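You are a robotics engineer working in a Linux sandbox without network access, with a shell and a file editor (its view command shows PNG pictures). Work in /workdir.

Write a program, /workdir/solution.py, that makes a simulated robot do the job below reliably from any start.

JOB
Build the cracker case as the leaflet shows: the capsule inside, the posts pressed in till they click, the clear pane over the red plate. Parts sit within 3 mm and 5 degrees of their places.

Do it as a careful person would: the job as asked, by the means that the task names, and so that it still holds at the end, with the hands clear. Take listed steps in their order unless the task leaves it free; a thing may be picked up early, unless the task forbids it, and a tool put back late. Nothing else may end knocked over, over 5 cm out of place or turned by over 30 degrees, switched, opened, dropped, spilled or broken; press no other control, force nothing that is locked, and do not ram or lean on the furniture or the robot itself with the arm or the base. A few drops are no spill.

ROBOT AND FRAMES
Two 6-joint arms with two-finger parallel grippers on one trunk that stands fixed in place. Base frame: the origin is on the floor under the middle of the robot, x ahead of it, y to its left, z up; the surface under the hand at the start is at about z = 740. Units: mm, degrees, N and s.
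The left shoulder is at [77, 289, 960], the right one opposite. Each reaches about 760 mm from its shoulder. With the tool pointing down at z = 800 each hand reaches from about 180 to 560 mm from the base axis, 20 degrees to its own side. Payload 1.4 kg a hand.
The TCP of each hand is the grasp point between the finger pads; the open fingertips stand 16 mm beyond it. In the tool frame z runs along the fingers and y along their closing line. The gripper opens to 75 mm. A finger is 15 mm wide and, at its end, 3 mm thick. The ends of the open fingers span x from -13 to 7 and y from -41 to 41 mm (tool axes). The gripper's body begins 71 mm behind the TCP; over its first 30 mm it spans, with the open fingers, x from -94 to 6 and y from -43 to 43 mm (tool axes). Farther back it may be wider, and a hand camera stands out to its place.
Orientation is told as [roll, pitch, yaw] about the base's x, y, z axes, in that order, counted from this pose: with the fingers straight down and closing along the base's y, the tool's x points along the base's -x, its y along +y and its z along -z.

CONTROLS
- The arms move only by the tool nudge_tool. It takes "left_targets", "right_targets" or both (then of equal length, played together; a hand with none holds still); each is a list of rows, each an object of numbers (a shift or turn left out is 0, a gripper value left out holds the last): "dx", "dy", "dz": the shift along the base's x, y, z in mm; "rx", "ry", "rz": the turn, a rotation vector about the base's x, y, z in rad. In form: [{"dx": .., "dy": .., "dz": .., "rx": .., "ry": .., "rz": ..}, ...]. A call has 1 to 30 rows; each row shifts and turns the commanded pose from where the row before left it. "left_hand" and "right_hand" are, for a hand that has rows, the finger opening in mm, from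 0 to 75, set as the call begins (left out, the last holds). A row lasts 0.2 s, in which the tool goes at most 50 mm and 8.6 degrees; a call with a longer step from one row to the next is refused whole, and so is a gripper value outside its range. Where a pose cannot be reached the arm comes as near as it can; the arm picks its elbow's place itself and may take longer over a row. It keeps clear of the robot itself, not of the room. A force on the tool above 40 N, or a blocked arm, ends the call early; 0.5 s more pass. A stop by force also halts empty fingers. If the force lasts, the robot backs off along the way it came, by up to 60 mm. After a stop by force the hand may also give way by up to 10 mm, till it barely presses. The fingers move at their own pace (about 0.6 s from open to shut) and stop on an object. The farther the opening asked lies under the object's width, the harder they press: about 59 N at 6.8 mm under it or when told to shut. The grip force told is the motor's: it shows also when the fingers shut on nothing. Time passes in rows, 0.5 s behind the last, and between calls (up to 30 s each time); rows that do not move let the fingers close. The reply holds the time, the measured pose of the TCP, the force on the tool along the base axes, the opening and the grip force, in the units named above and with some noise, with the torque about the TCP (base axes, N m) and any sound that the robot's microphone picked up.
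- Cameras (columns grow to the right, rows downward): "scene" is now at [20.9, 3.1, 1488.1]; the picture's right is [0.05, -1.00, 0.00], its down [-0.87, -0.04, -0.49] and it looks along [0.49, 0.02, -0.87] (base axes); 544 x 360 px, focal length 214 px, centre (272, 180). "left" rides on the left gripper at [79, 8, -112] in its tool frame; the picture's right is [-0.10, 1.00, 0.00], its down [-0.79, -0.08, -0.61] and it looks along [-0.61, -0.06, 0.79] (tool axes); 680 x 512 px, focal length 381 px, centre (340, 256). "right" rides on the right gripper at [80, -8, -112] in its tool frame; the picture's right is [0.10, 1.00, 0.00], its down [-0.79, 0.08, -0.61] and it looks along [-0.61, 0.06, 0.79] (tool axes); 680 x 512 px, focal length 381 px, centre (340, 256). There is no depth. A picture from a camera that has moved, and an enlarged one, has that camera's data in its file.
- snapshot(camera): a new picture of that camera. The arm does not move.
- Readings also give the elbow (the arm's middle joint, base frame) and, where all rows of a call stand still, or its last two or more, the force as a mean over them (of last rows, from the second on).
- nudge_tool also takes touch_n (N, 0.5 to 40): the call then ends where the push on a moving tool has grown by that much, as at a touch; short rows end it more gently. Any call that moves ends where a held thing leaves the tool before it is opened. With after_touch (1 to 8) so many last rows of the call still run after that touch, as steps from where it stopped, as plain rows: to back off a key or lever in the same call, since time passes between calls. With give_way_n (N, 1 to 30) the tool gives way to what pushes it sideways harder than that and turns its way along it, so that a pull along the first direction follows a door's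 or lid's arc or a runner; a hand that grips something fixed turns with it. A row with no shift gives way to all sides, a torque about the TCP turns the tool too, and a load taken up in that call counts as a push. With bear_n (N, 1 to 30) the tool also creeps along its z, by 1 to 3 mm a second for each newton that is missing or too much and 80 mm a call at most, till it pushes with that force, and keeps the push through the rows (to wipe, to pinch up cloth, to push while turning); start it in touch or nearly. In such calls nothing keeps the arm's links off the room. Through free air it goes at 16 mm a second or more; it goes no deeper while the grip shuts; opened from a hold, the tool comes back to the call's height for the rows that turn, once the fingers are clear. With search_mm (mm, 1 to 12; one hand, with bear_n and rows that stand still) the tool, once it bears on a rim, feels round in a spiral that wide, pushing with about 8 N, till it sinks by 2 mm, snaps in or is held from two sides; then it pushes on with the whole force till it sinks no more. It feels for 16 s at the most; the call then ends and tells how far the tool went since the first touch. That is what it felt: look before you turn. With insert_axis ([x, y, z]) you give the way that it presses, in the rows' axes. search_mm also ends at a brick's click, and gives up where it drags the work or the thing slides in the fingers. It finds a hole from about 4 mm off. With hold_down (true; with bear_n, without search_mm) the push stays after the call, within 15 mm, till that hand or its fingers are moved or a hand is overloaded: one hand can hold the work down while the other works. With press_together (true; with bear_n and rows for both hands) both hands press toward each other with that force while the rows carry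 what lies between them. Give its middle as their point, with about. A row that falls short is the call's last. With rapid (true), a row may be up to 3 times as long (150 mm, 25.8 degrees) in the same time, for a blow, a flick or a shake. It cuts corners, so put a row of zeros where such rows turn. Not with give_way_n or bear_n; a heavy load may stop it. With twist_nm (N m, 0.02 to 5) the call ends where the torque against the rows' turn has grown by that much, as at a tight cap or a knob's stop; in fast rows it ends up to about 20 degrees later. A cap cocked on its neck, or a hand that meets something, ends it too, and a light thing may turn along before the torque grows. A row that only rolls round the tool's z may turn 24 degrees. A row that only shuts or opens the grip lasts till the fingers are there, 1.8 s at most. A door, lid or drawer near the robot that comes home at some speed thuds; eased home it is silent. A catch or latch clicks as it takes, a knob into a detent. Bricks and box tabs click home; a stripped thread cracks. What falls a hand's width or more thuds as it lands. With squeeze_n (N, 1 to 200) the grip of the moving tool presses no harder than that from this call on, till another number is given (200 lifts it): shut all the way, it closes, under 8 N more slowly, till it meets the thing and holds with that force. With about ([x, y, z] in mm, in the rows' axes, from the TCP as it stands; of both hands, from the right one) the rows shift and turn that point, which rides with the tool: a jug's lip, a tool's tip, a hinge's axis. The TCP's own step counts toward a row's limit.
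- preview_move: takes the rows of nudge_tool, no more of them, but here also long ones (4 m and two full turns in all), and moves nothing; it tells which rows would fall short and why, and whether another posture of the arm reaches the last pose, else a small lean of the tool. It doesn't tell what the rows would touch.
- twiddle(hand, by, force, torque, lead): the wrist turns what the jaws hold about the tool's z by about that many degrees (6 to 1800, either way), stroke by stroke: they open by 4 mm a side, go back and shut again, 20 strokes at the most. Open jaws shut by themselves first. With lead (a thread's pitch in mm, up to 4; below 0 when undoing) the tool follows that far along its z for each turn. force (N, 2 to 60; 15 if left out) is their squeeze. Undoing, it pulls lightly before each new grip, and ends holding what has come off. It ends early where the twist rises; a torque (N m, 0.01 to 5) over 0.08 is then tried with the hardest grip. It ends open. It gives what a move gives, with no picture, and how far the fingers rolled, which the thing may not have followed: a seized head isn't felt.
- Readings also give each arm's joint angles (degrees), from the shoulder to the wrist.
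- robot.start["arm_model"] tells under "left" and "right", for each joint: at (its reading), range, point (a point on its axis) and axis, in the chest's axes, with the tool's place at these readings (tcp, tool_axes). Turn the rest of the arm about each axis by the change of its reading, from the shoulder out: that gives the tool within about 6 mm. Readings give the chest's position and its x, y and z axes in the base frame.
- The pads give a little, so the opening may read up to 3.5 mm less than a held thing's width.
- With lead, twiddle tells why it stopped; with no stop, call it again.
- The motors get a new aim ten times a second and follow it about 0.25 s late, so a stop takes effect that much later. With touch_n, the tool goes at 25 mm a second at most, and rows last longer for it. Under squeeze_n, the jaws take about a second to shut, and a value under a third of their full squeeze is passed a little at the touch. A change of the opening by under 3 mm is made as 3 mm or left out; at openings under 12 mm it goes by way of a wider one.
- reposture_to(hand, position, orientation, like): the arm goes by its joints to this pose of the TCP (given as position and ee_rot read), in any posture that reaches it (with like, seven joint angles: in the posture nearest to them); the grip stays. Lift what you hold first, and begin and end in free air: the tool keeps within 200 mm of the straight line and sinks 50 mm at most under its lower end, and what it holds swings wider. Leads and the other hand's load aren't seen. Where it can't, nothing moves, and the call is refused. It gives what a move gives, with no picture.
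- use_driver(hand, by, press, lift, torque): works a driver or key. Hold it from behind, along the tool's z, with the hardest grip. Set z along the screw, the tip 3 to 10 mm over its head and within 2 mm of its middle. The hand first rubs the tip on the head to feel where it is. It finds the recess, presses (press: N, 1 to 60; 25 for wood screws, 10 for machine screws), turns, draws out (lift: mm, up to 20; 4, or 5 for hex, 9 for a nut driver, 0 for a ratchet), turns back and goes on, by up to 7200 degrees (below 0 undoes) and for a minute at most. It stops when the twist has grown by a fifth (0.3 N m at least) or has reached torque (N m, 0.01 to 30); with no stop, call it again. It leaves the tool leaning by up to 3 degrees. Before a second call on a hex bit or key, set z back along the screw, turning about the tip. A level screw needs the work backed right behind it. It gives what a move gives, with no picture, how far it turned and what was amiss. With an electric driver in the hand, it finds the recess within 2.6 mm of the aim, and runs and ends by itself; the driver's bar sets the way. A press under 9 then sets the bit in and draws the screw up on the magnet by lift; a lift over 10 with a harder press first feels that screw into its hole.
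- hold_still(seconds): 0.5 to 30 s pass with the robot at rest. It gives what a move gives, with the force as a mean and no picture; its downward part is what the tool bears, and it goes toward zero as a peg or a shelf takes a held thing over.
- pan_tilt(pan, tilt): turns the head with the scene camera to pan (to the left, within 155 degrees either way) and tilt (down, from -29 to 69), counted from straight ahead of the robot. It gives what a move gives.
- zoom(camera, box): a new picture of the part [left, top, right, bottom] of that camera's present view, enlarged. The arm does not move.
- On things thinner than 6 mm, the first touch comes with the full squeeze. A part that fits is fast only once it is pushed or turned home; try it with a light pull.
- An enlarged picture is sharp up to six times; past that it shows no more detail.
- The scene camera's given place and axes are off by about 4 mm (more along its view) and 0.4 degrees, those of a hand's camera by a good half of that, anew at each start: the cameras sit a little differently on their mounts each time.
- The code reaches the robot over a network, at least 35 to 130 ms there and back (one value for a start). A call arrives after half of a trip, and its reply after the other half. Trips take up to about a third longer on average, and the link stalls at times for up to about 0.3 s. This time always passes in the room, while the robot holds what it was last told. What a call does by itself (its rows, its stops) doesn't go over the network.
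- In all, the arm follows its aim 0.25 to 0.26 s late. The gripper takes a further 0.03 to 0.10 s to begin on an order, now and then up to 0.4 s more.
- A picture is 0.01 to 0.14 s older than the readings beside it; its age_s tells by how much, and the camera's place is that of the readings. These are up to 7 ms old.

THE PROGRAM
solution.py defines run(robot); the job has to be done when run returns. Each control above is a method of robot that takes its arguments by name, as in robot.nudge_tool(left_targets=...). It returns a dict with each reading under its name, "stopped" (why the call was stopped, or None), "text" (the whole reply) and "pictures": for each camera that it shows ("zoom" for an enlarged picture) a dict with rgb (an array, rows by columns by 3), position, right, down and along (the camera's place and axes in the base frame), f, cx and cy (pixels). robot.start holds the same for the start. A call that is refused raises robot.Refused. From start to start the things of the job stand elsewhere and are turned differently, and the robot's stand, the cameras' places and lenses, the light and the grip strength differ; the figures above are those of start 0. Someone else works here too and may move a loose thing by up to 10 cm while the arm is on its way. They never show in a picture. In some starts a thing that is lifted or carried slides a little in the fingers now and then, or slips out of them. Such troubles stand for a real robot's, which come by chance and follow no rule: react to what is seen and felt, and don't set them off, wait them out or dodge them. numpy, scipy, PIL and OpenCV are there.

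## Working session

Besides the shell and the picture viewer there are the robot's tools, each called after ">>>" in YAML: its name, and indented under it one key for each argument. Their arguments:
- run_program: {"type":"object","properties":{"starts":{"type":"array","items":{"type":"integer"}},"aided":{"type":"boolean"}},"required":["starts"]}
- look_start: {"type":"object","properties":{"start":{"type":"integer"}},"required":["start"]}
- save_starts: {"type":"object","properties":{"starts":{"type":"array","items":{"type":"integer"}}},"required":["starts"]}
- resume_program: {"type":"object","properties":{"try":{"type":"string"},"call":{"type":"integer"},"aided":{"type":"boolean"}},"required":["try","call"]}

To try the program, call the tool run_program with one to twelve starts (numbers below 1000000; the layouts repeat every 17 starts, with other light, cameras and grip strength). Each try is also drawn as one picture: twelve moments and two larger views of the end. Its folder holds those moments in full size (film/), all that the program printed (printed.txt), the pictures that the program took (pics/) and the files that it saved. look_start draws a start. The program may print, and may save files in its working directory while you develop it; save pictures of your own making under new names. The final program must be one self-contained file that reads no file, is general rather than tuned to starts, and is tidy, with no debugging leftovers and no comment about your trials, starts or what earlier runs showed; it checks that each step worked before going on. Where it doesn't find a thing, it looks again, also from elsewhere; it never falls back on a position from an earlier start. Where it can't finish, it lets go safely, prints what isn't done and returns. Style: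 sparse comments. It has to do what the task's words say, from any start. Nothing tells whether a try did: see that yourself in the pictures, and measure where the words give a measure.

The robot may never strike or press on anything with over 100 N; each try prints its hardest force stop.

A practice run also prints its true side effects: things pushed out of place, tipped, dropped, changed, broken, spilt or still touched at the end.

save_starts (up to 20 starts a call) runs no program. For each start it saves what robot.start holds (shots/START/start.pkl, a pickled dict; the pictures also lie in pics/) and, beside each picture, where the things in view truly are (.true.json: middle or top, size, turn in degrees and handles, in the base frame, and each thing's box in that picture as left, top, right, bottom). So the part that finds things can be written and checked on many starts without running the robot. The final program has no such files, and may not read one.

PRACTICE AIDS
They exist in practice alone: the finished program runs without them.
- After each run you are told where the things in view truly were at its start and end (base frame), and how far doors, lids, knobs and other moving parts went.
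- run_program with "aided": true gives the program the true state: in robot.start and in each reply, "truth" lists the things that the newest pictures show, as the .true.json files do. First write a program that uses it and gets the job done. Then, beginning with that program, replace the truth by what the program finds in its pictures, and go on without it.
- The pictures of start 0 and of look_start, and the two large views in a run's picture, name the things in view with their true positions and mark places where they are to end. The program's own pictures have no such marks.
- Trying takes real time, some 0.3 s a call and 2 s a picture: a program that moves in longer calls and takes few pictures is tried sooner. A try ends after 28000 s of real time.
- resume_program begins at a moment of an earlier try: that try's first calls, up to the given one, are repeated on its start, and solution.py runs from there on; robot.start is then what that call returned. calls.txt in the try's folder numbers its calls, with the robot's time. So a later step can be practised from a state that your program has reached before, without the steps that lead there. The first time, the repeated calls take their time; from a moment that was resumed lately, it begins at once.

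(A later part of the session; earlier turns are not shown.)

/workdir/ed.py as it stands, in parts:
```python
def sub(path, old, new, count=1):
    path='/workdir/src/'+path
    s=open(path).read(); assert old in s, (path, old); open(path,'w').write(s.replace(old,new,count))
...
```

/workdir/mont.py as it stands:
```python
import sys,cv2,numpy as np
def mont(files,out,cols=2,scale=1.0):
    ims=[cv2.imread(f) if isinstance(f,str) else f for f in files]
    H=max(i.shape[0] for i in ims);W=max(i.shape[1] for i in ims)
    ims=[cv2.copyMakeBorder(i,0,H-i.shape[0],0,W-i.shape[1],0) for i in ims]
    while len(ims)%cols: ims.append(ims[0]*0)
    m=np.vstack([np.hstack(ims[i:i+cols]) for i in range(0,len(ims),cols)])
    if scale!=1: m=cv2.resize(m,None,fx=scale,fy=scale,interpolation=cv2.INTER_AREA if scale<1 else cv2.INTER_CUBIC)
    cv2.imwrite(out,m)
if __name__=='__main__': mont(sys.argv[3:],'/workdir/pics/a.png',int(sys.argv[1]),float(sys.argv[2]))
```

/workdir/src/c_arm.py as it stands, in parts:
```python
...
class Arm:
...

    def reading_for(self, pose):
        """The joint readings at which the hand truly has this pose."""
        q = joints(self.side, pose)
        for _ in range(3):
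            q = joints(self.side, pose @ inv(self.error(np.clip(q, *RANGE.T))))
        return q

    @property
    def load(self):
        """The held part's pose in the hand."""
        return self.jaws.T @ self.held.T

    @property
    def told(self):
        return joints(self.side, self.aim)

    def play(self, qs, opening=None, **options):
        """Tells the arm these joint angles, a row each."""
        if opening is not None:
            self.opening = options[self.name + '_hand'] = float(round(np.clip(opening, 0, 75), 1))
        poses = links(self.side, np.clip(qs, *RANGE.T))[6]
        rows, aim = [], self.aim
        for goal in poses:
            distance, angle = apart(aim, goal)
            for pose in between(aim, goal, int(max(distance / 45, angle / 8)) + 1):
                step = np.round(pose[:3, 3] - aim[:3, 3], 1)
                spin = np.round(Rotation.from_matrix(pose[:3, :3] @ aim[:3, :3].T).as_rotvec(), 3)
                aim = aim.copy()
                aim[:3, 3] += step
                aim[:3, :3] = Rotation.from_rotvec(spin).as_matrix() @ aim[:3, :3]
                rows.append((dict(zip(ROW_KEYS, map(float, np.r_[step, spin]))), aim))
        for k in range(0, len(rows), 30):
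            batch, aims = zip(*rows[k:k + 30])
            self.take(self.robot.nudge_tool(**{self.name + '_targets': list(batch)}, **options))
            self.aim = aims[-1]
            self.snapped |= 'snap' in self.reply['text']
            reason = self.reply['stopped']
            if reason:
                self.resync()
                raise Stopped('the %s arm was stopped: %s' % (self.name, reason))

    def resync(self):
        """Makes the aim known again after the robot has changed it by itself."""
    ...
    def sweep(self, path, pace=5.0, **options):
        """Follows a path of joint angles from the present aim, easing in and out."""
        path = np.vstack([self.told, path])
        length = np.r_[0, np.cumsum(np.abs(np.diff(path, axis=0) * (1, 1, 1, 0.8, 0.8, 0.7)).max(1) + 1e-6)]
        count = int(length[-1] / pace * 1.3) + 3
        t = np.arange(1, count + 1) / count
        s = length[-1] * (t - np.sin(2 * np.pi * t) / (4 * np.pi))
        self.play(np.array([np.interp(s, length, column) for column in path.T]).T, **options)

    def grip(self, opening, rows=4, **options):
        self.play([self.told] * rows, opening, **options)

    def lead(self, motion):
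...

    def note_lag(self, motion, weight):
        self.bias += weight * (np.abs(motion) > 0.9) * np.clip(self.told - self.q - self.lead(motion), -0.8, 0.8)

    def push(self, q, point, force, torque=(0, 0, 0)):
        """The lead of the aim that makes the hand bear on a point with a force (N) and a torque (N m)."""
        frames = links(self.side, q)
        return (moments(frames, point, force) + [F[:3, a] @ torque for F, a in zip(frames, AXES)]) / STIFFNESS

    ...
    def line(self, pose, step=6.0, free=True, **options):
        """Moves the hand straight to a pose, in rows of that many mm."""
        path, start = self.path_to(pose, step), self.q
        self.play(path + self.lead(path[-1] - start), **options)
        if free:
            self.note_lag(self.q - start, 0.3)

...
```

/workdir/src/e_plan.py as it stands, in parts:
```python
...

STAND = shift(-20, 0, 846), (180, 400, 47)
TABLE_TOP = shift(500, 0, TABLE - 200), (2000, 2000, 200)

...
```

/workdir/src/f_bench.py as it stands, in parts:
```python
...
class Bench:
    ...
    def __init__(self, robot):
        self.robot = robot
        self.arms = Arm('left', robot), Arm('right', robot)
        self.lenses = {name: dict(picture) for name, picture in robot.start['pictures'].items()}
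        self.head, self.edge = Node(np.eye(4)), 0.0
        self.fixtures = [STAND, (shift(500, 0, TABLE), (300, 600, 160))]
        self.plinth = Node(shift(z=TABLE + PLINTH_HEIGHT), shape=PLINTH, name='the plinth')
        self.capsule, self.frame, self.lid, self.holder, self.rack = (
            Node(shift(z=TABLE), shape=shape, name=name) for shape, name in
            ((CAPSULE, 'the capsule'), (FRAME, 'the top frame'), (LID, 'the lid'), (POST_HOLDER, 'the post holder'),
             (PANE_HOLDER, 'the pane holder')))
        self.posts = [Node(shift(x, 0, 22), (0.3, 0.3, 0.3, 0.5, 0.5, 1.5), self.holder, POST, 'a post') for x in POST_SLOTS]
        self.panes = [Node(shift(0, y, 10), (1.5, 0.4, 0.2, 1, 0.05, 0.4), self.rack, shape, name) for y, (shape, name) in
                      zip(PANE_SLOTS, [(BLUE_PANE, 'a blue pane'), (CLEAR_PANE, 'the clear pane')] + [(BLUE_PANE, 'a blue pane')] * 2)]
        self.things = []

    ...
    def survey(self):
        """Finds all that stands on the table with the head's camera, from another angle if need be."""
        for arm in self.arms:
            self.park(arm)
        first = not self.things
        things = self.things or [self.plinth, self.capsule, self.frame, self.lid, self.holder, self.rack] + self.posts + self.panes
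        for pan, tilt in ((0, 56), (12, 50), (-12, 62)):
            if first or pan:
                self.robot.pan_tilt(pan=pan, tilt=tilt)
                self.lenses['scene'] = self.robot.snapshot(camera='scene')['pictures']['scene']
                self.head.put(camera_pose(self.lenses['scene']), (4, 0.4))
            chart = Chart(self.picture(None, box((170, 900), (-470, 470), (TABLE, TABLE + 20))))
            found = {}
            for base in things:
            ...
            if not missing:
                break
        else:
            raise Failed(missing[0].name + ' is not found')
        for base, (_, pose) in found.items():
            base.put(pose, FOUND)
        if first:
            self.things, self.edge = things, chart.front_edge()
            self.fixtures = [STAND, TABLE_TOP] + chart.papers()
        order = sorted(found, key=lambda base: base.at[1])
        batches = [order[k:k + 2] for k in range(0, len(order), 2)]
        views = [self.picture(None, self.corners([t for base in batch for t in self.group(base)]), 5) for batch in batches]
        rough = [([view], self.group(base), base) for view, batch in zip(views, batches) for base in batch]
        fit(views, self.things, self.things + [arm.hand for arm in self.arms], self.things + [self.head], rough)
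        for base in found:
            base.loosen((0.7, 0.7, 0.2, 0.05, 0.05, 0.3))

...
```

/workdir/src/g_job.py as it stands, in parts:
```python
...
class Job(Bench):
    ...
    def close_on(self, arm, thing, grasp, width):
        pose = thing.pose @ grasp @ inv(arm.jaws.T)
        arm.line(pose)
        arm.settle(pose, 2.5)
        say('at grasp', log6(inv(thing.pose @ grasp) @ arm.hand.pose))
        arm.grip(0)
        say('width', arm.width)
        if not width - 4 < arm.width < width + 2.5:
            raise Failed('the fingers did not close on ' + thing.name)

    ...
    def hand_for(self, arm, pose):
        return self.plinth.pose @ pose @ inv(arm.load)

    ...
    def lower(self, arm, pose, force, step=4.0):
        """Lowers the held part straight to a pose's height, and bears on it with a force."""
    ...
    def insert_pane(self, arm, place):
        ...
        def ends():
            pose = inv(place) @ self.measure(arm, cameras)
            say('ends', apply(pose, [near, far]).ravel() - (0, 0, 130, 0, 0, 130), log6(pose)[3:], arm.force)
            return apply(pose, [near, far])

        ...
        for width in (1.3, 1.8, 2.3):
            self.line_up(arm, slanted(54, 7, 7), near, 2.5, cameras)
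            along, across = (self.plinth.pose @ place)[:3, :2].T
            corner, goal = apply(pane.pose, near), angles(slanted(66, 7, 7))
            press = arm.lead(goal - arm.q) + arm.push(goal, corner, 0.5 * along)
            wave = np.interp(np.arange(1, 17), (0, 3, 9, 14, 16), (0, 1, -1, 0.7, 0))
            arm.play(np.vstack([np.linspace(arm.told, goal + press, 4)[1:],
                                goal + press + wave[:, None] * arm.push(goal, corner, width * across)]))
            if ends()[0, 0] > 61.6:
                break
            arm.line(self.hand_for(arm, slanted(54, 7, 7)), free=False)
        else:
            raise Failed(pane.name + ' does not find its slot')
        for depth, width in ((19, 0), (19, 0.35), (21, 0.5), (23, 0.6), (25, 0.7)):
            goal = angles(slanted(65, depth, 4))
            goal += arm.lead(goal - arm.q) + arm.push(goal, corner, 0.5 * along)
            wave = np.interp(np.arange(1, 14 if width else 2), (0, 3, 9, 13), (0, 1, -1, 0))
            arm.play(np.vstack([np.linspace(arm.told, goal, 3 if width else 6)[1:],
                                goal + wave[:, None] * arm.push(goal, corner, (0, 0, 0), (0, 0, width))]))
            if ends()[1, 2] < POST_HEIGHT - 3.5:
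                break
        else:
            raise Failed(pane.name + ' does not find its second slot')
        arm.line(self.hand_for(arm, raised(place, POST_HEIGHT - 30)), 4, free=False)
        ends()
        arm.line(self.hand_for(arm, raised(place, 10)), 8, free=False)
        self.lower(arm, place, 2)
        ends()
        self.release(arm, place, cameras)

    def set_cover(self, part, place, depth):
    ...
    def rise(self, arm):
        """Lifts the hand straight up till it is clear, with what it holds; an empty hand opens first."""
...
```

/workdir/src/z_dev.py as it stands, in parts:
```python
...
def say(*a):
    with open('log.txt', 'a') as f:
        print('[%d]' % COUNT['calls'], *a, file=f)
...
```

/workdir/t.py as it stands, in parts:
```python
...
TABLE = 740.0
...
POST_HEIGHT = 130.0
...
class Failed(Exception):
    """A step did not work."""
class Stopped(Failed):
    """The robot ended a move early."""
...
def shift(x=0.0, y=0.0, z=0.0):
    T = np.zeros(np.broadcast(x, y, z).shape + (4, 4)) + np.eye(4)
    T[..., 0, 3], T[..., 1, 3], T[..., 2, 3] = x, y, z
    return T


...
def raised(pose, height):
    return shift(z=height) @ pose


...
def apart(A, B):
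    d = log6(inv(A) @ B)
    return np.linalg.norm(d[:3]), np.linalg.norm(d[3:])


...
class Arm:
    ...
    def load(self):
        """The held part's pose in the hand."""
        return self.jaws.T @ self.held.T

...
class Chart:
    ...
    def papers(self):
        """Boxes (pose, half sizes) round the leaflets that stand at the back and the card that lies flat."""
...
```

```bash
cd /workdir; python3 - <<'E'
from ed import *
sub('e_plan.py',"STAND = shift(-20, 0, 846), (180, 400, 47)\n","BODY = [(shift(-20, 0, 846), (180, 400, 47)), (shift(-120, 0, 1200), (100, 80, 330)), (shift(-30, 0, 1480), (90, 70, 100))]\n")
sub('f_bench.py',"[STAND, (shift(500, 0, TABLE), (300, 600, 160))]","BODY + [(shift(500, 0, TABLE), (300, 600, 160))]")
sub('f_bench.py',"[STAND, TABLE_TOP] + chart.papers()","BODY + [TABLE_TOP] + chart.papers()")
sub('c_arm.py',"for column in path.T]).T, **options)\n","""for column in path.T]).T, **options)
        if self.lag > 1.8:
            say('RESYNC', self.name, self.told - self.q, self.bias)
            self.resync()
""")
sub('c_arm.py',"    def play(self","""    @property
    def lag(self):
        return np.abs(self.told - self.q - self.bias).max()

    def play(self""")
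sub('c_arm.py',"""    def note_lag(self, motion, weight):
""","""    def note_lag(self, motion, weight):
        \"\"\"Learns the joints' sag from a move through free air.\"\"\"
        if self.lag > 4.5:
            say('HELD UP', self.name, self.told - self.q, self.bias, self.force)
            self.resync()
            raise Stopped('the %s arm is held up' % self.name)
""")
sub('g_job.py',"""        arm.grip(0)
""","""        if apart(arm.hand.pose, pose)[0] > 8:
            raise Failed('the hand does not get to ' + thing.name)
        arm.grip(0)
""")
sub('g_job.py',"""< 1.5:
                return
""","""< 1.5:
                return
        if np.linalg.norm(miss) > 6 or apart(off, np.eye(4))[1] > 4:
            raise Failed(arm.held.name + ' cannot be lined up')
""")
sub('g_job.py',"""            if ends()[0, 0] > 61.6:
""","""            x, y, _ = ends()[0]
            if x > 61.6 and abs(y) < 3:
""")
sub('g_job.py',"""            if ends()[1, 2] < POST_HEIGHT - 3.5:
""","""            _, y, z = ends()[1]
            if z < POST_HEIGHT - 3.5 and abs(y) < 3:
""")
sub('g_job.py',"""        ends()
        arm.line(self.hand_for(arm, raised(place, 10)), 8, free=False)
        self.lower(arm, place, 2)
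        ends()
""","""        if np.abs(ends()[:, 1]).max() > 3:
            raise Failed(pane.name + ' has left its slots')
        arm.line(self.hand_for(arm, raised(place, 10)), 8, free=False)
        self.lower(arm, place, 2)
        if np.abs(ends()[:, 1:]).max() > 6:
            raise Failed(pane.name + ' does not go down')
""")
sub('g_job.py',"""        for arm in self.arms:
            self.rise(arm)
""","""        for arm in self.arms:
            arm.resync()
            self.rise(arm)
""")
E
./mk.sh full.py
```

```text
(no output)
```

>>> run_program:
  starts: [52,37,38,39,41,43]

```text
start 52: the program ran to its end; ended at 563 s after 320 calls; force stops 0; side effects: none; picture: runs/023_start52/film.png
truly, at the start (base frame, mm): case plinth middle [480.0, 73.0, 755.0], turned 123.0 degrees; blue pane middle [515.0, -188.0, 814.0], turned -96.0 degrees; blue pane middle [381.0, -174.0, 814.0], turned -96.0 degrees; blue pane middle [470.0, -184.0, 814.0], turned -96.0 degrees; clear pane middle [426.0, -179.0, 814.0], turned -96.0 degrees; drying capsule middle [267.0, -49.0, 756.0], turned 70.0 degrees; top frame middle [340.0, 306.0, 750.0], turned -92.0 degrees; case lid middle [548.0, 325.0, 758.0], turned 79.0 degrees; slotted post middle [282.0, -121.0, 820.0], turned -96.0 degrees; slotted post middle [277.0, -173.0, 820.0], turned -96.0 degrees; slotted post middle [271.0, -225.0, 820.0], turned -96.0 degrees; slotted post middle [266.0, -277.0, 820.0], turned -96.0 degrees; white cracker box left lid wing middle [285.0, -467.0, 741.0], turned to 0.0 degrees (shut 90.0, open 0.0); white cracker box left back ear middle [275.0, -571.0, 741.0], turned to 0.0 degrees (shut 90.0, open 0.0); white cracker box lid middle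 [395.0, -470.0, 741.0], turned to 0.0 degrees (shut 90.0, open 0.0); white cracker box lid flap middle [395.0, -374.0, 741.0], turned to 0.0 degrees (shut 90.0, open 0.0)
truly, at the end (base frame, mm): case plinth middle [306.0, 19.0, 755.0], turned 88.0 degrees; blue pane middle [236.0, 22.0, 828.0], turned -92.0 degrees; top frame middle [306.0, 20.0, 892.0], turned -92.0 degrees; case lid middle [306.0, 20.0, 914.0], turned -2.0 degrees; slotted post middle [233.0, -48.0, 822.0], turned -92.0 degrees; slotted post middle [238.0, 92.0, 822.0], turned -2.0 degrees; white cracker box left lid wing middle [285.0, -467.0, 741.0], turned to 0.0 degrees (shut 90.0, open 0.0); white cracker box left back ear middle [275.0, -571.0, 741.0], turned to 0.0 degrees (shut 90.0, open 0.0); white cracker box lid middle [395.0, -470.0, 741.0], turned to 0.0 degrees (shut 90.0, open 0.0); white cracker box left side middle [275.0, -677.0, 741.0], turned to 0.0 degrees (shut 90.0, open 0.0); white cracker box back wall middle [395.0, -571.0, 741.0], turned to -0.0 degrees (shut 90.0, open 0.0); white cracker box lid flap middle [395.0, -374.0, 741.0], turned to 0.0 degrees (shut 90.0, open 0.0); white cracker box middle [395.0, -677.0, 741.0], turned 0.0 degrees; post holder middle [274.0, -199.0, 751.0], turned -96.0 degrees; white cracker box right lid wing middle [506.0, -467.0, 741.0], turned to 0.0 degrees (shut 90.0, open 0.0); white cracker box left front ear middle [275.0, -784.0, 741.0], turned to -0.0 degrees (shut 90.0, open 0.0)
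truly, parts that move: white cracker box left lid wing turns from 90 (shut) to 0 (open) degrees: 0 at the start, 0 to 0 on the way, 0 at the end; white cracker box left back ear turns from 90 (shut) to 0 (open) degrees: 0 at the start, 0 to 0 on the way, 0 at the end; white cracker box lid turns from 90 (shut) to 0 (open) degrees: 0 at the start, 0 to 0 on the way, 0 at the end; white cracker box lid flap turns from 90 (shut) to 0 (open) degrees: 0 at the start, 0 to 0 on the way, 0 at the end; white cracker box left side turns from 90 (shut) to 0 (open) degrees: 0 at the start, 0 to 0 on the way, 0 at the end; white cracker box right lid wing turns from 90 (shut) to 0 (open) degrees: 0 at the start, 0 to 0 on the way, 0 at the end; white cracker box back wall turns from 90 (shut) to 0 (open) degrees: -0 at the start, -0 to -0 on the way, -0 at the end; white cracker box left front ear turns from 90 (shut) to 0 (open) degrees: -0 at the start, -0 to -0 on the way, -0 at the end

start 37: the program ran to its end; ended at 273 s after 160 calls; force stops 0; side effects: none; picture: runs/023_start37/film.png
truly, at the start (base frame, mm): case plinth middle [534.0, -98.0, 755.0], turned 1.0 degrees; blue pane middle [620.0, -331.0, 814.0], turned -113.0 degrees; blue pane middle [495.0, -279.0, 814.0], turned -113.0 degrees; blue pane middle [578.0, -313.0, 814.0], turned -113.0 degrees; clear pane middle [537.0, -296.0, 814.0], turned -113.0 degrees; drying capsule middle [346.0, -70.0, 756.0], turned 81.0 degrees; top frame middle [367.0, 135.0, 750.0], turned 174.0 degrees; case lid middle [653.0, 238.0, 758.0], turned 48.0 degrees; slotted post middle [321.0, -158.0, 820.0], turned -76.0 degrees; slotted post middle [334.0, -209.0, 820.0], turned -76.0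 degrees; slotted post middle [346.0, -259.0, 820.0], turned -76.0 degrees; slotted post middle [359.0, -310.0, 820.0], turned -76.0 degrees; post holder middle [340.0, -234.0, 751.0], turned -76.0 degrees; pane holder middle [558.0, -305.0, 757.0], turned -113.0 degrees; white cracker box lid flap middle [445.0, -474.0, 741.0], turned to 0.0 degrees (shut 90.0, open 0.0); white cracker box left lid wing middle [335.0, -567.0, 741.0], turned to 0.0 degrees (shut 90.0, open 0.0)
truly, at the end (base frame, mm): case plinth middle [468.0, -100.0, 755.0], turned -16.0 degrees; blue pane middle [620.0, -331.0, 814.0], turned -113.0 degrees; blue pane middle [495.0, -279.0, 814.0], turned -113.0 degrees; blue pane middle [578.0, -313.0, 814.0], turned -113.0 degrees; clear pane middle [537.0, -296.0, 814.0], turned -113.0 degrees; drying capsule middle [468.0, -99.0, 780.0], turned 72.0 degrees; top frame middle [367.0, 135.0, 750.0], turned 174.0 degrees; case lid middle [653.0, 238.0, 758.0], turned 48.0 degrees; slotted post middle [381.0, -147.0, 822.0], turned 164.0 degrees; slotted post middle [420.0, -13.0, 822.0], turned -106.0 degrees; slotted post middle [516.0, -186.0, 822.0], turned 74.0 degrees; slotted post middle [554.0, -51.0, 822.0], turned -107.0 degrees; pane holder middle [558.0, -305.0, 757.0], turned -113.0 degrees; post holder middle [339.0, -234.0, 751.0], turned -76.0 degrees; white cracker box lid flap middle [445.0, -474.0, 741.0], turned to 0.0 degrees (shut 90.0, open 0.0); white cracker box lid middle [445.0, -570.0, 741.0], turned to 0.0 degrees (shut 90.0, open 0.0)
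truly, parts that move: white cracker box lid flap turns from 90 (shut) to 0 (open) degrees: 0 at the start, 0 to 0 on the way, 0 at the end; white cracker box left lid wing turns from 90 (shut) to 0 (open) degrees: 0 at the start, 0 to 0 on the way, 0 at the end; white cracker box lid turns from 90 (shut) to 0 (open) degrees: 0 at the start, 0 to 0 on the way, 0 at the end; white cracker box left back ear turns from 90 (shut) to 0 (open) degrees: 0 at the start, 0 to 0 on the way, 0 at the end
not done: a blue pane is not seen where it was stage 7

start 38: the program ran to its end; ended at 556 s after 309 calls; force stops 0; side effects: none; picture: runs/023_start38/film.png
truly, at the start (base frame, mm): case plinth middle [446.0, -100.0, 755.0], turned -98.0 degrees; blue pane middle [598.0, -308.0, 814.0], turned -78.0 degrees; blue pane middle [466.0, -336.0, 814.0], turned -78.0 degrees; blue pane middle [554.0, -317.0, 814.0], turned -78.0 degrees; clear pane middle [510.0, -327.0, 814.0], turned -78.0 degrees; drying capsule middle [640.0, -56.0, 756.0], turned -75.0 degrees; top frame middle [419.0, 123.0, 750.0], turned -93.0 degrees; case lid middle [621.0, 181.0, 758.0], turned -177.0 degrees; slotted post middle [304.0, -247.0, 820.0], turned -90.0 degrees; slotted post middle [304.0, -299.0, 820.0], turned -90.0 degrees; slotted post middle [304.0, -351.0, 820.0], turned -90.0 degrees; slotted post middle [304.0, -403.0, 820.0], turned -90.0 degrees; post holder middle [304.0, -325.0, 751.0], turned -90.0 degrees; pane holder middle [532.0, -322.0, 757.0], turned -78.0 degrees; white cracker box lid flap middle [445.0, -524.0, 741.0], turned to 0.0 degrees (shut 90.0, open 0.0); white cracker box left lid wing middle [335.0, -617.0, 741.0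], turned to 0.0 degrees (shut 90.0, open 0.0)
truly, at the end (base frame, mm): case plinth middle [350.0, -99.0, 755.0], turned -99.0 degrees; clear pane middle [281.0, -89.0, 828.0], turned 81.0 degrees; drying capsule middle [350.0, -100.0, 780.0], turned -12.0 degrees; top frame middle [351.0, -99.0, 892.0], turned -99.0 degrees; case lid middle [352.0, -99.0, 914.0], turned 171.0 degrees; slotted post middle [271.0, -158.0, 822.0], turned -8.0 degrees; slotted post middle [292.0, -20.0, 822.0], turned 82.0 degrees; post holder middle [304.0, -325.0, 751.0], turned -90.0 degrees; white cracker box left lid wing middle [335.0, -617.0, 741.0], turned to 0.0 degrees (shut 90.0, open 0.0); white cracker box lid flap middle [445.0, -524.0, 741.0], turned to 0.0 degrees (shut 90.0, open 0.0); white cracker box left back ear middle [325.0, -721.0, 741.0], turned to 0.0 degrees (shut 90.0, open 0.0); white cracker box lid middle [445.0, -620.0, 741.0], turned to 0.0 degrees (shut 90.0, open 0.0); pane holder middle [492.0, -330.0, 757.0], turned -78.0 degrees; white cracker box back wall middle [445.0, -721.0, 741.0], turned to -0.0 degrees (shut 90.0, open 0.0)
truly, parts that move: white cracker box lid flap turns from 90 (shut) to 0 (open) degrees: 0 at the start, 0 to 0 on the way, 0 at the end; white cracker box left lid wing turns from 90 (shut) to 0 (open) degrees: 0 at the start, 0 to 0 on the way, 0 at the end; white cracker box left back ear turns from 90 (shut) to 0 (open) degrees: 0 at the start, 0 to 0 on the way, 0 at the end; white cracker box lid turns from 90 (shut) to 0 (open) degrees: 0 at the start, 0 to 0 on the way, 0 at the end; white cracker box right lid wing turns from 90 (shut) to 0 (open) degrees: 0 at the start, 0 to 0 on the way, 0 at the end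; white cracker box back wall turns from 90 (shut) to 0 (open) degrees: -0 at the start, -0 to -0 on the way, -0 at the end

start 39: the program ran to its end; ended at 550 s after 319 calls; force stops 0; side effects: none; picture: runs/023_start39/film.png
truly, at the start (base frame, mm): case plinth middle [459.0, 31.0, 755.0], turned 29.0 degrees; blue pane middle [558.0, -215.0, 814.0], turned -107.0 degrees; blue pane middle [429.0, -177.0, 814.0], turned -107.0 degrees; blue pane middle [515.0, -202.0, 814.0], turned -107.0 degrees; clear pane middle [472.0, -189.0, 814.0], turned -107.0 degrees; drying capsule middle [289.0, 11.0, 756.0], turned 139.0 degrees; top frame middle [322.0, 326.0, 750.0], turned 98.0 degrees; case lid middle [508.0, 364.0, 758.0], turned -171.0 degrees; slotted post middle [310.0, -146.0, 820.0], turned -78.0 degrees; slotted post middle [320.0, -197.0, 820.0], turned -78.0 degrees; slotted post middle [331.0, -248.0, 820.0], turned -78.0 degrees; slotted post middle [342.0, -299.0, 820.0], turned -78.0 degrees; white cracker box left lid wing middle [285.0, -467.0, 741.0], turned to 0.0 degrees (shut 90.0, open 0.0); white cracker box left back ear middle [275.0, -571.0, 741.0], turned to 0.0 degrees (shut 90.0, open 0.0); white cracker box lid middle [395.0, -470.0, 741.0], turned to 0.0 degrees (shut 90.0, open 0.0); white cracker box lid flap middle [395.0, -374.0, 741.0], turned to 0.0 degrees (shut 90.0, open 0.0)
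truly, at the end (base frame, mm): case plinth middle [305.0, -12.0, 755.0], turned 12.0 degrees; blue pane middle [237.0, -26.0, 828.0], turned -78.0 degrees; top frame middle [305.0, -10.0, 892.0], turned 102.0 degrees; case lid middle [306.0, -11.0, 914.0], turned 102.0 degrees; slotted post middle [250.0, -94.0, 822.0], turned -168.0 degrees; slotted post middle [222.0, 43.0, 822.0], turned -78.0 degrees; white cracker box left lid wing middle [285.0, -467.0, 741.0], turned to 0.0 degrees (shut 90.0, open 0.0); white cracker box left back ear middle [275.0, -571.0, 741.0], turned to 0.0 degrees (shut 90.0, open 0.0); white cracker box lid middle [395.0, -470.0, 741.0], turned to 0.0 degrees (shut 90.0, open 0.0); white cracker box lid flap middle [395.0, -374.0, 741.0], turned to 0.0 degrees (shut 90.0, open 0.0); white cracker box back wall middle [395.0, -571.0, 741.0], turned to -0.0 degrees (shut 90.0, open 0.0); white cracker box left side middle [275.0, -677.0, 741.0], turned to 0.0 degrees (shut 90.0, open 0.0); post holder middle [326.0, -223.0, 751.0], turned -78.0 degrees; white cracker box middle [395.0, -677.0, 741.0], turned 0.0 degrees; white cracker box right lid wing middle [506.0, -467.0, 741.0], turned to 0.0 degrees (shut 90.0, open 0.0); white cracker box left front ear middle [275.0, -784.0, 741.0], turned to -0.0 degrees (shut 90.0, open 0.0)
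truly, parts that move: white cracker box left lid wing turns from 90 (shut) to 0 (open) degrees: 0 at the start, 0 to 0 on the way, 0 at the end; white cracker box left back ear turns from 90 (shut) to 0 (open) degrees: 0 at the start, 0 to 0 on the way, 0 at the end; white cracker box lid turns from 90 (shut) to 0 (open) degrees: 0 at the start, 0 to 0 on the way, 0 at the end; white cracker box lid flap turns from 90 (shut) to 0 (open) degrees: 0 at the start, 0 to 0 on the way, 0 at the end; white cracker box left side turns from 90 (shut) to 0 (open) degrees: 0 at the start, 0 to 0 on the way, 0 at the end; white cracker box right lid wing turns from 90 (shut) to 0 (open) degrees: 0 at the start, 0 to 0 on the way, 0 at the end; white cracker box back wall turns from 90 (shut) to 0 (open) degrees: -0 at the start, -0 to -0 on the way, -0 at the end; white cracker box left front ear turns from 90 (shut) to 0 (open) degrees: -0 at the start, -0 to -0 on the way, -0 at the end

start 41: the program ran to its end; ended at 531 s after 301 calls; force stops 0; side effects: none; picture: runs/023_start41/film.png
truly, at the start (base frame, mm): case plinth middle [456.0, -104.0, 755.0], turned 99.0 degrees; blue pane middle [514.0, -291.0, 814.0], turned -86.0 degrees; blue pane middle [379.0, -301.0, 814.0], turned -86.0 degrees; blue pane middle [469.0, -294.0, 814.0], turned -86.0 degrees; clear pane middle [424.0, -298.0, 814.0], turned -86.0 degrees; drying capsule middle [275.0, -128.0, 756.0], turned 166.0 degrees; top frame middle [315.0, 173.0, 750.0], turned -93.0 degrees; case lid middle [605.0, 178.0, 758.0], turned -98.0 degrees; slotted post middle [298.0, -264.0, 820.0], turned -103.0 degrees; slotted post middle [286.0, -315.0, 820.0], turned -103.0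 degrees; slotted post middle [275.0, -366.0, 820.0], turned -103.0 degrees; slotted post middle [263.0, -417.0, 820.0], turned -103.0 degrees; post holder middle [281.0, -340.0, 751.0], turned -103.0 degrees; pane holder middle [446.0, -296.0, 757.0], turned -86.0 degrees; white cracker box lid flap middle [395.0, -524.0, 741.0], turned to 0.0 degrees (shut 90.0, open 0.0); white cracker box left lid wing middle [285.0, -617.0, 741.0], turned to 0.0 degrees (shut 90.0, open 0.0)
truly, at the end (base frame, mm): case plinth middle [284.0, -105.0, 755.0], turned 89.0 degrees; blue pane middle [213.0, -104.0, 828.0], turned 89.0 degrees; drying capsule middle [284.0, -105.0, 780.0], turned -130.0 degrees; top frame middle [284.0, -105.0, 892.0], turned -90.0 degrees; case lid middle [284.0, -105.0, 914.0], turned 180.0 degrees; slotted post middle [213.0, -175.0, 822.0], turned -90.0 degrees; slotted post middle [214.0, -35.0, 822.0], turned 0.0 degrees; post holder middle [280.0, -340.0, 751.0], turned -103.0 degrees; white cracker box left lid wing middle [285.0, -617.0, 741.0], turned to 0.0 degrees (shut 90.0, open 0.0); white cracker box lid flap middle [395.0, -524.0, 741.0], turned to 0.0 degrees (shut 90.0, open 0.0); white cracker box lid middle [395.0, -620.0, 741.0], turned to 0.0 degrees (shut 90.0, open 0.0); white cracker box left back ear middle [275.0, -721.0, 741.0], turned to 0.0 degrees (shut 90.0, open 0.0); pane holder middle [446.0, -296.0, 757.0], turned -86.0 degrees; white cracker box back wall middle [395.0, -721.0, 741.0], turned to -0.0 degrees (shut 90.0, open 0.0)
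truly, parts that move: white cracker box lid flap turns from 90 (shut) to 0 (open) degrees: 0 at the start, 0 to 0 on the way, 0 at the end; white cracker box left lid wing turns from 90 (shut) to 0 (open) degrees: 0 at the start, 0 to 0 on the way, 0 at the end; white cracker box lid turns from 90 (shut) to 0 (open) degrees: 0 at the start, 0 to 0 on the way, 0 at the end; white cracker box left back ear turns from 90 (shut) to 0 (open) degrees: 0 at the start, 0 to 0 on the way, 0 at the end; white cracker box back wall turns from 90 (shut) to 0 (open) degrees: -0 at the start, -0 to -0 on the way, -0 at the end

start 43: the program ran to its end; ended at 537 s after 318 calls; force stops 0; side effects: none; picture: runs/023_start43/film.png
truly, at the start (base frame, mm): case plinth middle [512.0, -98.0, 755.0], turned -79.0 degrees; blue pane middle [556.0, -399.0, 814.0], turned -111.0 degrees; blue pane middle [430.0, -350.0, 814.0], turned -111.0 degrees; blue pane middle [514.0, -382.0, 814.0], turned -111.0 degrees; clear pane middle [472.0, -366.0, 814.0], turned -111.0 degrees; drying capsule middle [576.0, 52.0, 756.0], turned -23.0 degrees; top frame middle [374.0, 124.0, 750.0], turned -83.0 degrees; case lid middle [654.0, 166.0, 758.0], turned -96.0 degrees; slotted post middle [321.0, -218.0, 820.0], turned -89.0 degrees; slotted post middle [322.0, -270.0, 820.0], turned -89.0 degrees; slotted post middle [323.0, -322.0, 820.0], turned -89.0 degrees; slotted post middle [325.0, -374.0, 820.0], turned -89.0 degrees; white cracker box left lid wing middle [335.0, -617.0, 741.0], turned to 0.0 degrees (shut 90.0, open 0.0); white cracker box left back ear middle [325.0, -721.0, 741.0], turned to 0.0 degrees (shut 90.0, open 0.0); white cracker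 box lid middle [445.0, -620.0, 741.0], turned to 0.0 degrees (shut 90.0, open 0.0); white cracker box lid flap middle [445.0, -524.0, 741.0], turned to 0.0 degrees (shut 90.0, open 0.0)
truly, at the end (base frame, mm): case plinth middle [347.0, -89.0, 755.0], turned -98.0 degrees; blue pane middle [417.0, -98.0, 828.0], turned -98.0 degrees; clear pane middle [278.0, -78.0, 828.0], turned -98.0 degrees; drying capsule middle [347.0, -89.0, 780.0], turned -60.0 degrees; top frame middle [347.0, -89.0, 892.0], turned -98.0 degrees; case lid middle [608.0, 151.0, 758.0], turned -94.0 degrees; slotted post middle [268.0, -148.0, 822.0], turned -97.0 degrees; slotted post middle [288.0, -10.0, 822.0], turned -98.0 degrees; slotted post middle [407.0, -168.0, 822.0], turned -9.0 degrees; white cracker box left lid wing middle [335.0, -617.0, 741.0], turned to 0.0 degrees (shut 90.0, open 0.0); post holder middle [322.0, -296.0, 751.0], turned -89.0 degrees; white cracker box lid flap middle [445.0, -524.0, 741.0], turned to 0.0 degrees (shut 90.0, open 0.0); white cracker box left back ear middle [325.0, -721.0, 741.0], turned to 0.0 degrees (shut 90.0, open 0.0); white cracker box lid middle [445.0, -620.0, 741.0], turned to 0.0 degrees (shut 90.0, open 0.0); pane holder middle [493.0, -374.0, 757.0], turned -111.0 degrees; white cracker box back wall middle [445.0, -721.0, 741.0], turned to -0.0 degrees (shut 90.0, open 0.0)
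truly, parts that move: white cracker box left lid wing turns from 90 (shut) to 0 (open) degrees: 0 at the start, 0 to 0 on the way, 0 at the end; white cracker box left back ear turns from 90 (shut) to 0 (open) degrees: 0 at the start, 0 to 0 on the way, 0 at the end; white cracker box lid turns from 90 (shut) to 0 (open) degrees: 0 at the start, 0 to 0 on the way, 0 at the end; white cracker box lid flap turns from 90 (shut) to 0 (open) degrees: 0 at the start, 0 to 0 on the way, 0 at the end; white cracker box right lid wing turns from 90 (shut) to 0 (open) degrees: 0 at the start, 0 to 0 on the way, 0 at the end; white cracker box back wall turns from 90 (shut) to 0 (open) degrees: -0 at the start, -0 to -0 on the way, -0 at the end
not done: the plinth is not found stage 12
```

```bash
cd /workdir; cat > sm.sh <<'E'
#!/bin/sh
# summary of unusual events in runs
for d in "$@"; do echo "== $d"; grep -h "FAILED\|RESYNC\|HELD\|LOST\|  \* \|ASTRAY" $d/log.txt | cut -c1-190; grep -h "placed the top\|placed the lid" $d/log.txt | cut -c1-70 | tr '\n' ' '; echo "line_ups $(grep -c line_up $d/log.txt) entered $(grep -c entered $d/log.txt) ends $(grep -c ends $d/log.txt) press $(grep -c press $d/log.txt)"; done
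E
chmod +x sm.sh; ./sm.sh runs/023_*; tail -32 runs/023_start37/log.txt | cut -c1-170; tail -12 runs/023_start43/log.txt | cut -c1-170
```

```text
== runs/023_start37
[129] FAILED set_pane a blue pane is not seen where it was
[139] FAILED set_pane a blue pane is not seen where it was
[149] FAILED set_pane a blue pane is not seen where it was
[159] FAILED set_pane a blue pane is not seen where it was
line_ups 13 entered 5 ends 0 press 4
== runs/023_start38
[283] placed the top frame [ 0.2 -0.4 -0.4 -0.1  0.   0.3] [307] placed the lid [ 1.1  0.4  0.9  0.1 -0.  -0. ] line_ups 19 entered 7 ends 20 press 4
== runs/023_start39
[287] placed the top frame [ 0.3  0.8  0.1  0.1 -0.1 -0.1] [317] placed the lid [-1.  -0.3  1.  -0.  -0.   0.1] line_ups 25 entered 7 ends 20 press 4
== runs/023_start41
[269] placed the top frame [-0.2  0.4 -0.4 -0.   0.1  0.5] [299] placed the lid [ 0.3  0.4  0.6 -0.2  0.1  0.2] line_ups 19 entered 7 ends 20 press 4
== runs/023_start43
[282]   * nudge_tool stopped in row 8 (left hand): the held thing left the tool; the commanded pose is now the measured one []
[283] FAILED set_cover the left arm was stopped: stopped in row 8 (left hand): the held thing left the tool; the commanded pose is now the measured one
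[284] LOST the lid [573.4 107.2 899.4]
[295] FAILED set_cover the plinth is not found
[306] FAILED set_cover the plinth is not found
[317] FAILED set_cover the plinth is not found
[272] placed the top frame [-0.8 -0.7  0.6 -0.2  0.2 -0.1] line_ups 16 entered 6 ends 20 press 4
== runs/023_start52
[291] placed the top frame [-0.1  0.9 -0.6  0.  -0.1  0.2] [318] placed the lid [ 0.4  0.9  0.4  0.1 -0.   0.5] line_ups 29 entered 7 ends 20 press 4
[121] fit 41 0.2s  plin:0.88/0.58 post:0.68/0.57 <a post 16.0mm 3.3d>
[121] line_up [0.1 1.3 0.5] [ 0.9 -0.  -0. ] inhand [ -0.1  -0.1 118.6] jaws [ 1.1  0.  -0. ]
[122] entered -0.23519533952287475 [-1.  -1.3  4.8]
[123] press 17 [ 1.4  1.2 16.5] [-0.1 -4.2 -6. ]
[127] fit 42 0.1s  plin:0.80/0.81 post:0.75/0.74 <ight hand 1.5mm 0.2d>
[127] placed a post [-0.   0.   0.2  0.1 -0.  -0.2]
[127] == checkpoint set_post sim 217 real 373
[127] rack [ 0.  0.  0. -0. -0. -0.]
[127] == checkpoint draw_rack sim 217 real 373
[127] choose [4.3 3.3 2.3 3.5 3.  1.7 4.  3.  1.6] (1, 0, 2) 2
[127] take a blue pane right tilt 24 [  0.   0. 115.] place [-70.   0.   0.   0.   0.  90.]
[129] fit 43 0.8s  pane:0.06/0.08 <ight hand 1.7mm 0.3d>
[129] fit 44 0.7s  pane:0.06/0.08 <ight hand 1.7mm 0.3d>
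[129] FAILED set_pane a blue pane is not seen where it was
[137] fit 45 0.4s  pane:0.07/0.04
[137] choose [4.5 3.2 2.3 3.6 3.  1.7 4.2 2.9 1.6] (1, 0, 2) 2
[137] take a blue pane right tilt 24 [  0.   0. 115.] place [-70.   0.   0.   0.   0.  90.]
[139] fit 46 0.6s  pane:0.04/0.06
[139] fit 47 0.6s  pane:0.05/0.07
[139] FAILED set_pane a blue pane is not seen where it was
[147] fit 48 0.5s  pane:0.09/0.04
[147] choose [4.5 3.2 2.3 3.6 3.  1.7 4.2 2.9 1.6] (1, 0, 2) 2
[147] take a blue pane right tilt 24 [  0.   0. 115.] place [-70.   0.   0.   0.   0.  90.]
[149] fit 49 0.5s  pane:0.05/0.07
[149] fit 50 0.5s  pane:0.05/0.07
[149] FAILED set_pane a blue pane is not seen where it was
[157] fit 51 0.4s  pane:0.10/0.05
[157] choose [4.5 3.2 2.3 3.6 3.  1.7 4.2 2.9 1.6] (1, 0, 2) 2
[157] take a blue pane right tilt 24 [  0.   0. 115.] place [-70.   0.   0.   0.   0.  90.]
[159] fit 52 0.5s  pane:0.04/0.06
[159] fit 53 0.5s  pane:0.02/0.04
[159] FAILED set_pane a blue pane is not seen where it was
[272] choose [1.7] (0,) 0
[272] take the lid left tilt 32 [ 0.  0. 32.] place [  0.    0.  131.5   0.    0.   90. ]
[275] fit 78 0.1s  lid:0.84/0.83 <the lid 4.7mm 1.9d> <left hand 20.6mm 1.8d>
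[277] fit 79 0.1s  lid:0.87/0.85 <the lid 1.7mm 0.2d> <left hand 2.3mm 0.2d>
[279] at grasp [-1.3 -0.8 -2.   0.1  0.   0.1]
[280] width 24.2
[282]   * nudge_tool stopped in row 8 (left hand): the held thing left the tool; the commanded pose is now the measured one []
[283] FAILED set_cover the left arm was stopped: stopped in row 8 (left hand): the held thing left the tool; the commanded pose is now the measured one
[284] LOST the lid [573.4 107.2 899.4]
[295] FAILED set_cover the plinth is not found
[306] FAILED set_cover the plinth is not found
[317] FAILED set_cover the plinth is not found
```

```bash
cd /workdir; head -3 runs/023_start37/log.txt | cut -c1-250; head -3 runs/023_start43/log.txt | cut -c1-250; ls runs/023_start37/pics | head -12 | tr '\n' ' '; python3 mont.py 2 1 runs/023_start37/fits/001_0.jpg runs/023_start37/fits/043_0.jpg runs/023_start43/fits/078_0.jpg runs/023_start43/fits/079_0.jpg;  python3 - <<'E'
import pickle,numpy as np
np.set_printoptions(precision=1,suppress=True,linewidth=200,formatter={'float':lambda v:'%6.1f'%v})
L=pickle.load(open('runs/023_start43/log.pkl','rb'))
for e in [e for e in L if e[0]=='learn' and e[1]=='left'][-9:]: print(e[2],e[3],np.sqrt(np.diag(e[4])))
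E
```

```text
[10] fit 1 0.5s  <the lid 4.5mm 1.9d> pane:0.19/0.14 < 9.6mm 0.2d>
[10] == checkpoint survey sim 9 real 14
[10] choose [2.] (0,) 0
[10] fit 1 0.5s  <the lid 4.1mm 0.8d> < 4.2mm 0.4d>
[10] == checkpoint survey sim 9 real 14
[10] choose [3.] (0,) 0
000_left.json 000_left.png 000_right.json 000_right.png 000_scene.json 000_scene.png 007_scene.json 007_scene.png 008_zoom.json 008_zoom.png 009_zoom.json 009_zoom.png [ -74.2  -14.4  105.0   56.3   14.7   22.3] [   1.5  -14.3   -4.9   -2.0   -1.5   -1.2] [   0.5    0.5    0.4    0.1    0.1    0.1]
[ -74.2  -14.4  104.9   56.3   14.6   22.3] [   1.6  -14.5   -5.1   -2.1   -1.5   -1.2] [   0.4    0.5    0.4    0.1    0.1    0.1]
[ -22.2   -0.3  105.8   49.9  -46.7  -58.4] [  -2.8   -8.7    0.6   -1.5    1.7   -0.9] [   0.5    0.6    0.5    0.1    0.1    0.1]
[ -22.2   -0.3  105.9   49.9  -46.7  -58.4] [  -2.5   -8.9    0.6   -1.6    1.7   -0.9] [   0.5    0.5    0.5    0.1    0.1    0.1]
[ -22.2   -0.3  105.9   49.9  -46.7  -58.4] [  -2.7   -9.0    0.6   -1.6    1.7   -0.9] [   0.5    0.5    0.4    0.1    0.1    0.1]
[ -22.2   -0.3  105.9   49.8  -46.8  -58.4] [  -2.8   -9.0    0.5   -1.6    1.7   -0.9] [   0.4    0.5    0.4    0.1    0.1    0.1]
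[ -22.3   -0.3  106.0   49.7  -46.8  -58.4] [  -3.0   -9.4    0.2   -1.6    1.8   -0.9] [   0.5    0.5    0.4    0.1    0.1    0.1]
[  -9.1   71.3   34.7   43.8   -9.6  -12.3] [  -0.1   -7.4   -1.8   -2.7   -0.2   -2.6] [   1.2    2.3    0.8    0.3    0.1    0.4]
[ -11.3   73.4   31.0   44.1   -7.0   -9.9] [   0.1   -5.8   -2.6   -2.7   -0.4   -2.8] [   1.1    2.6    0.8    0.3    0.1    0.4]
```

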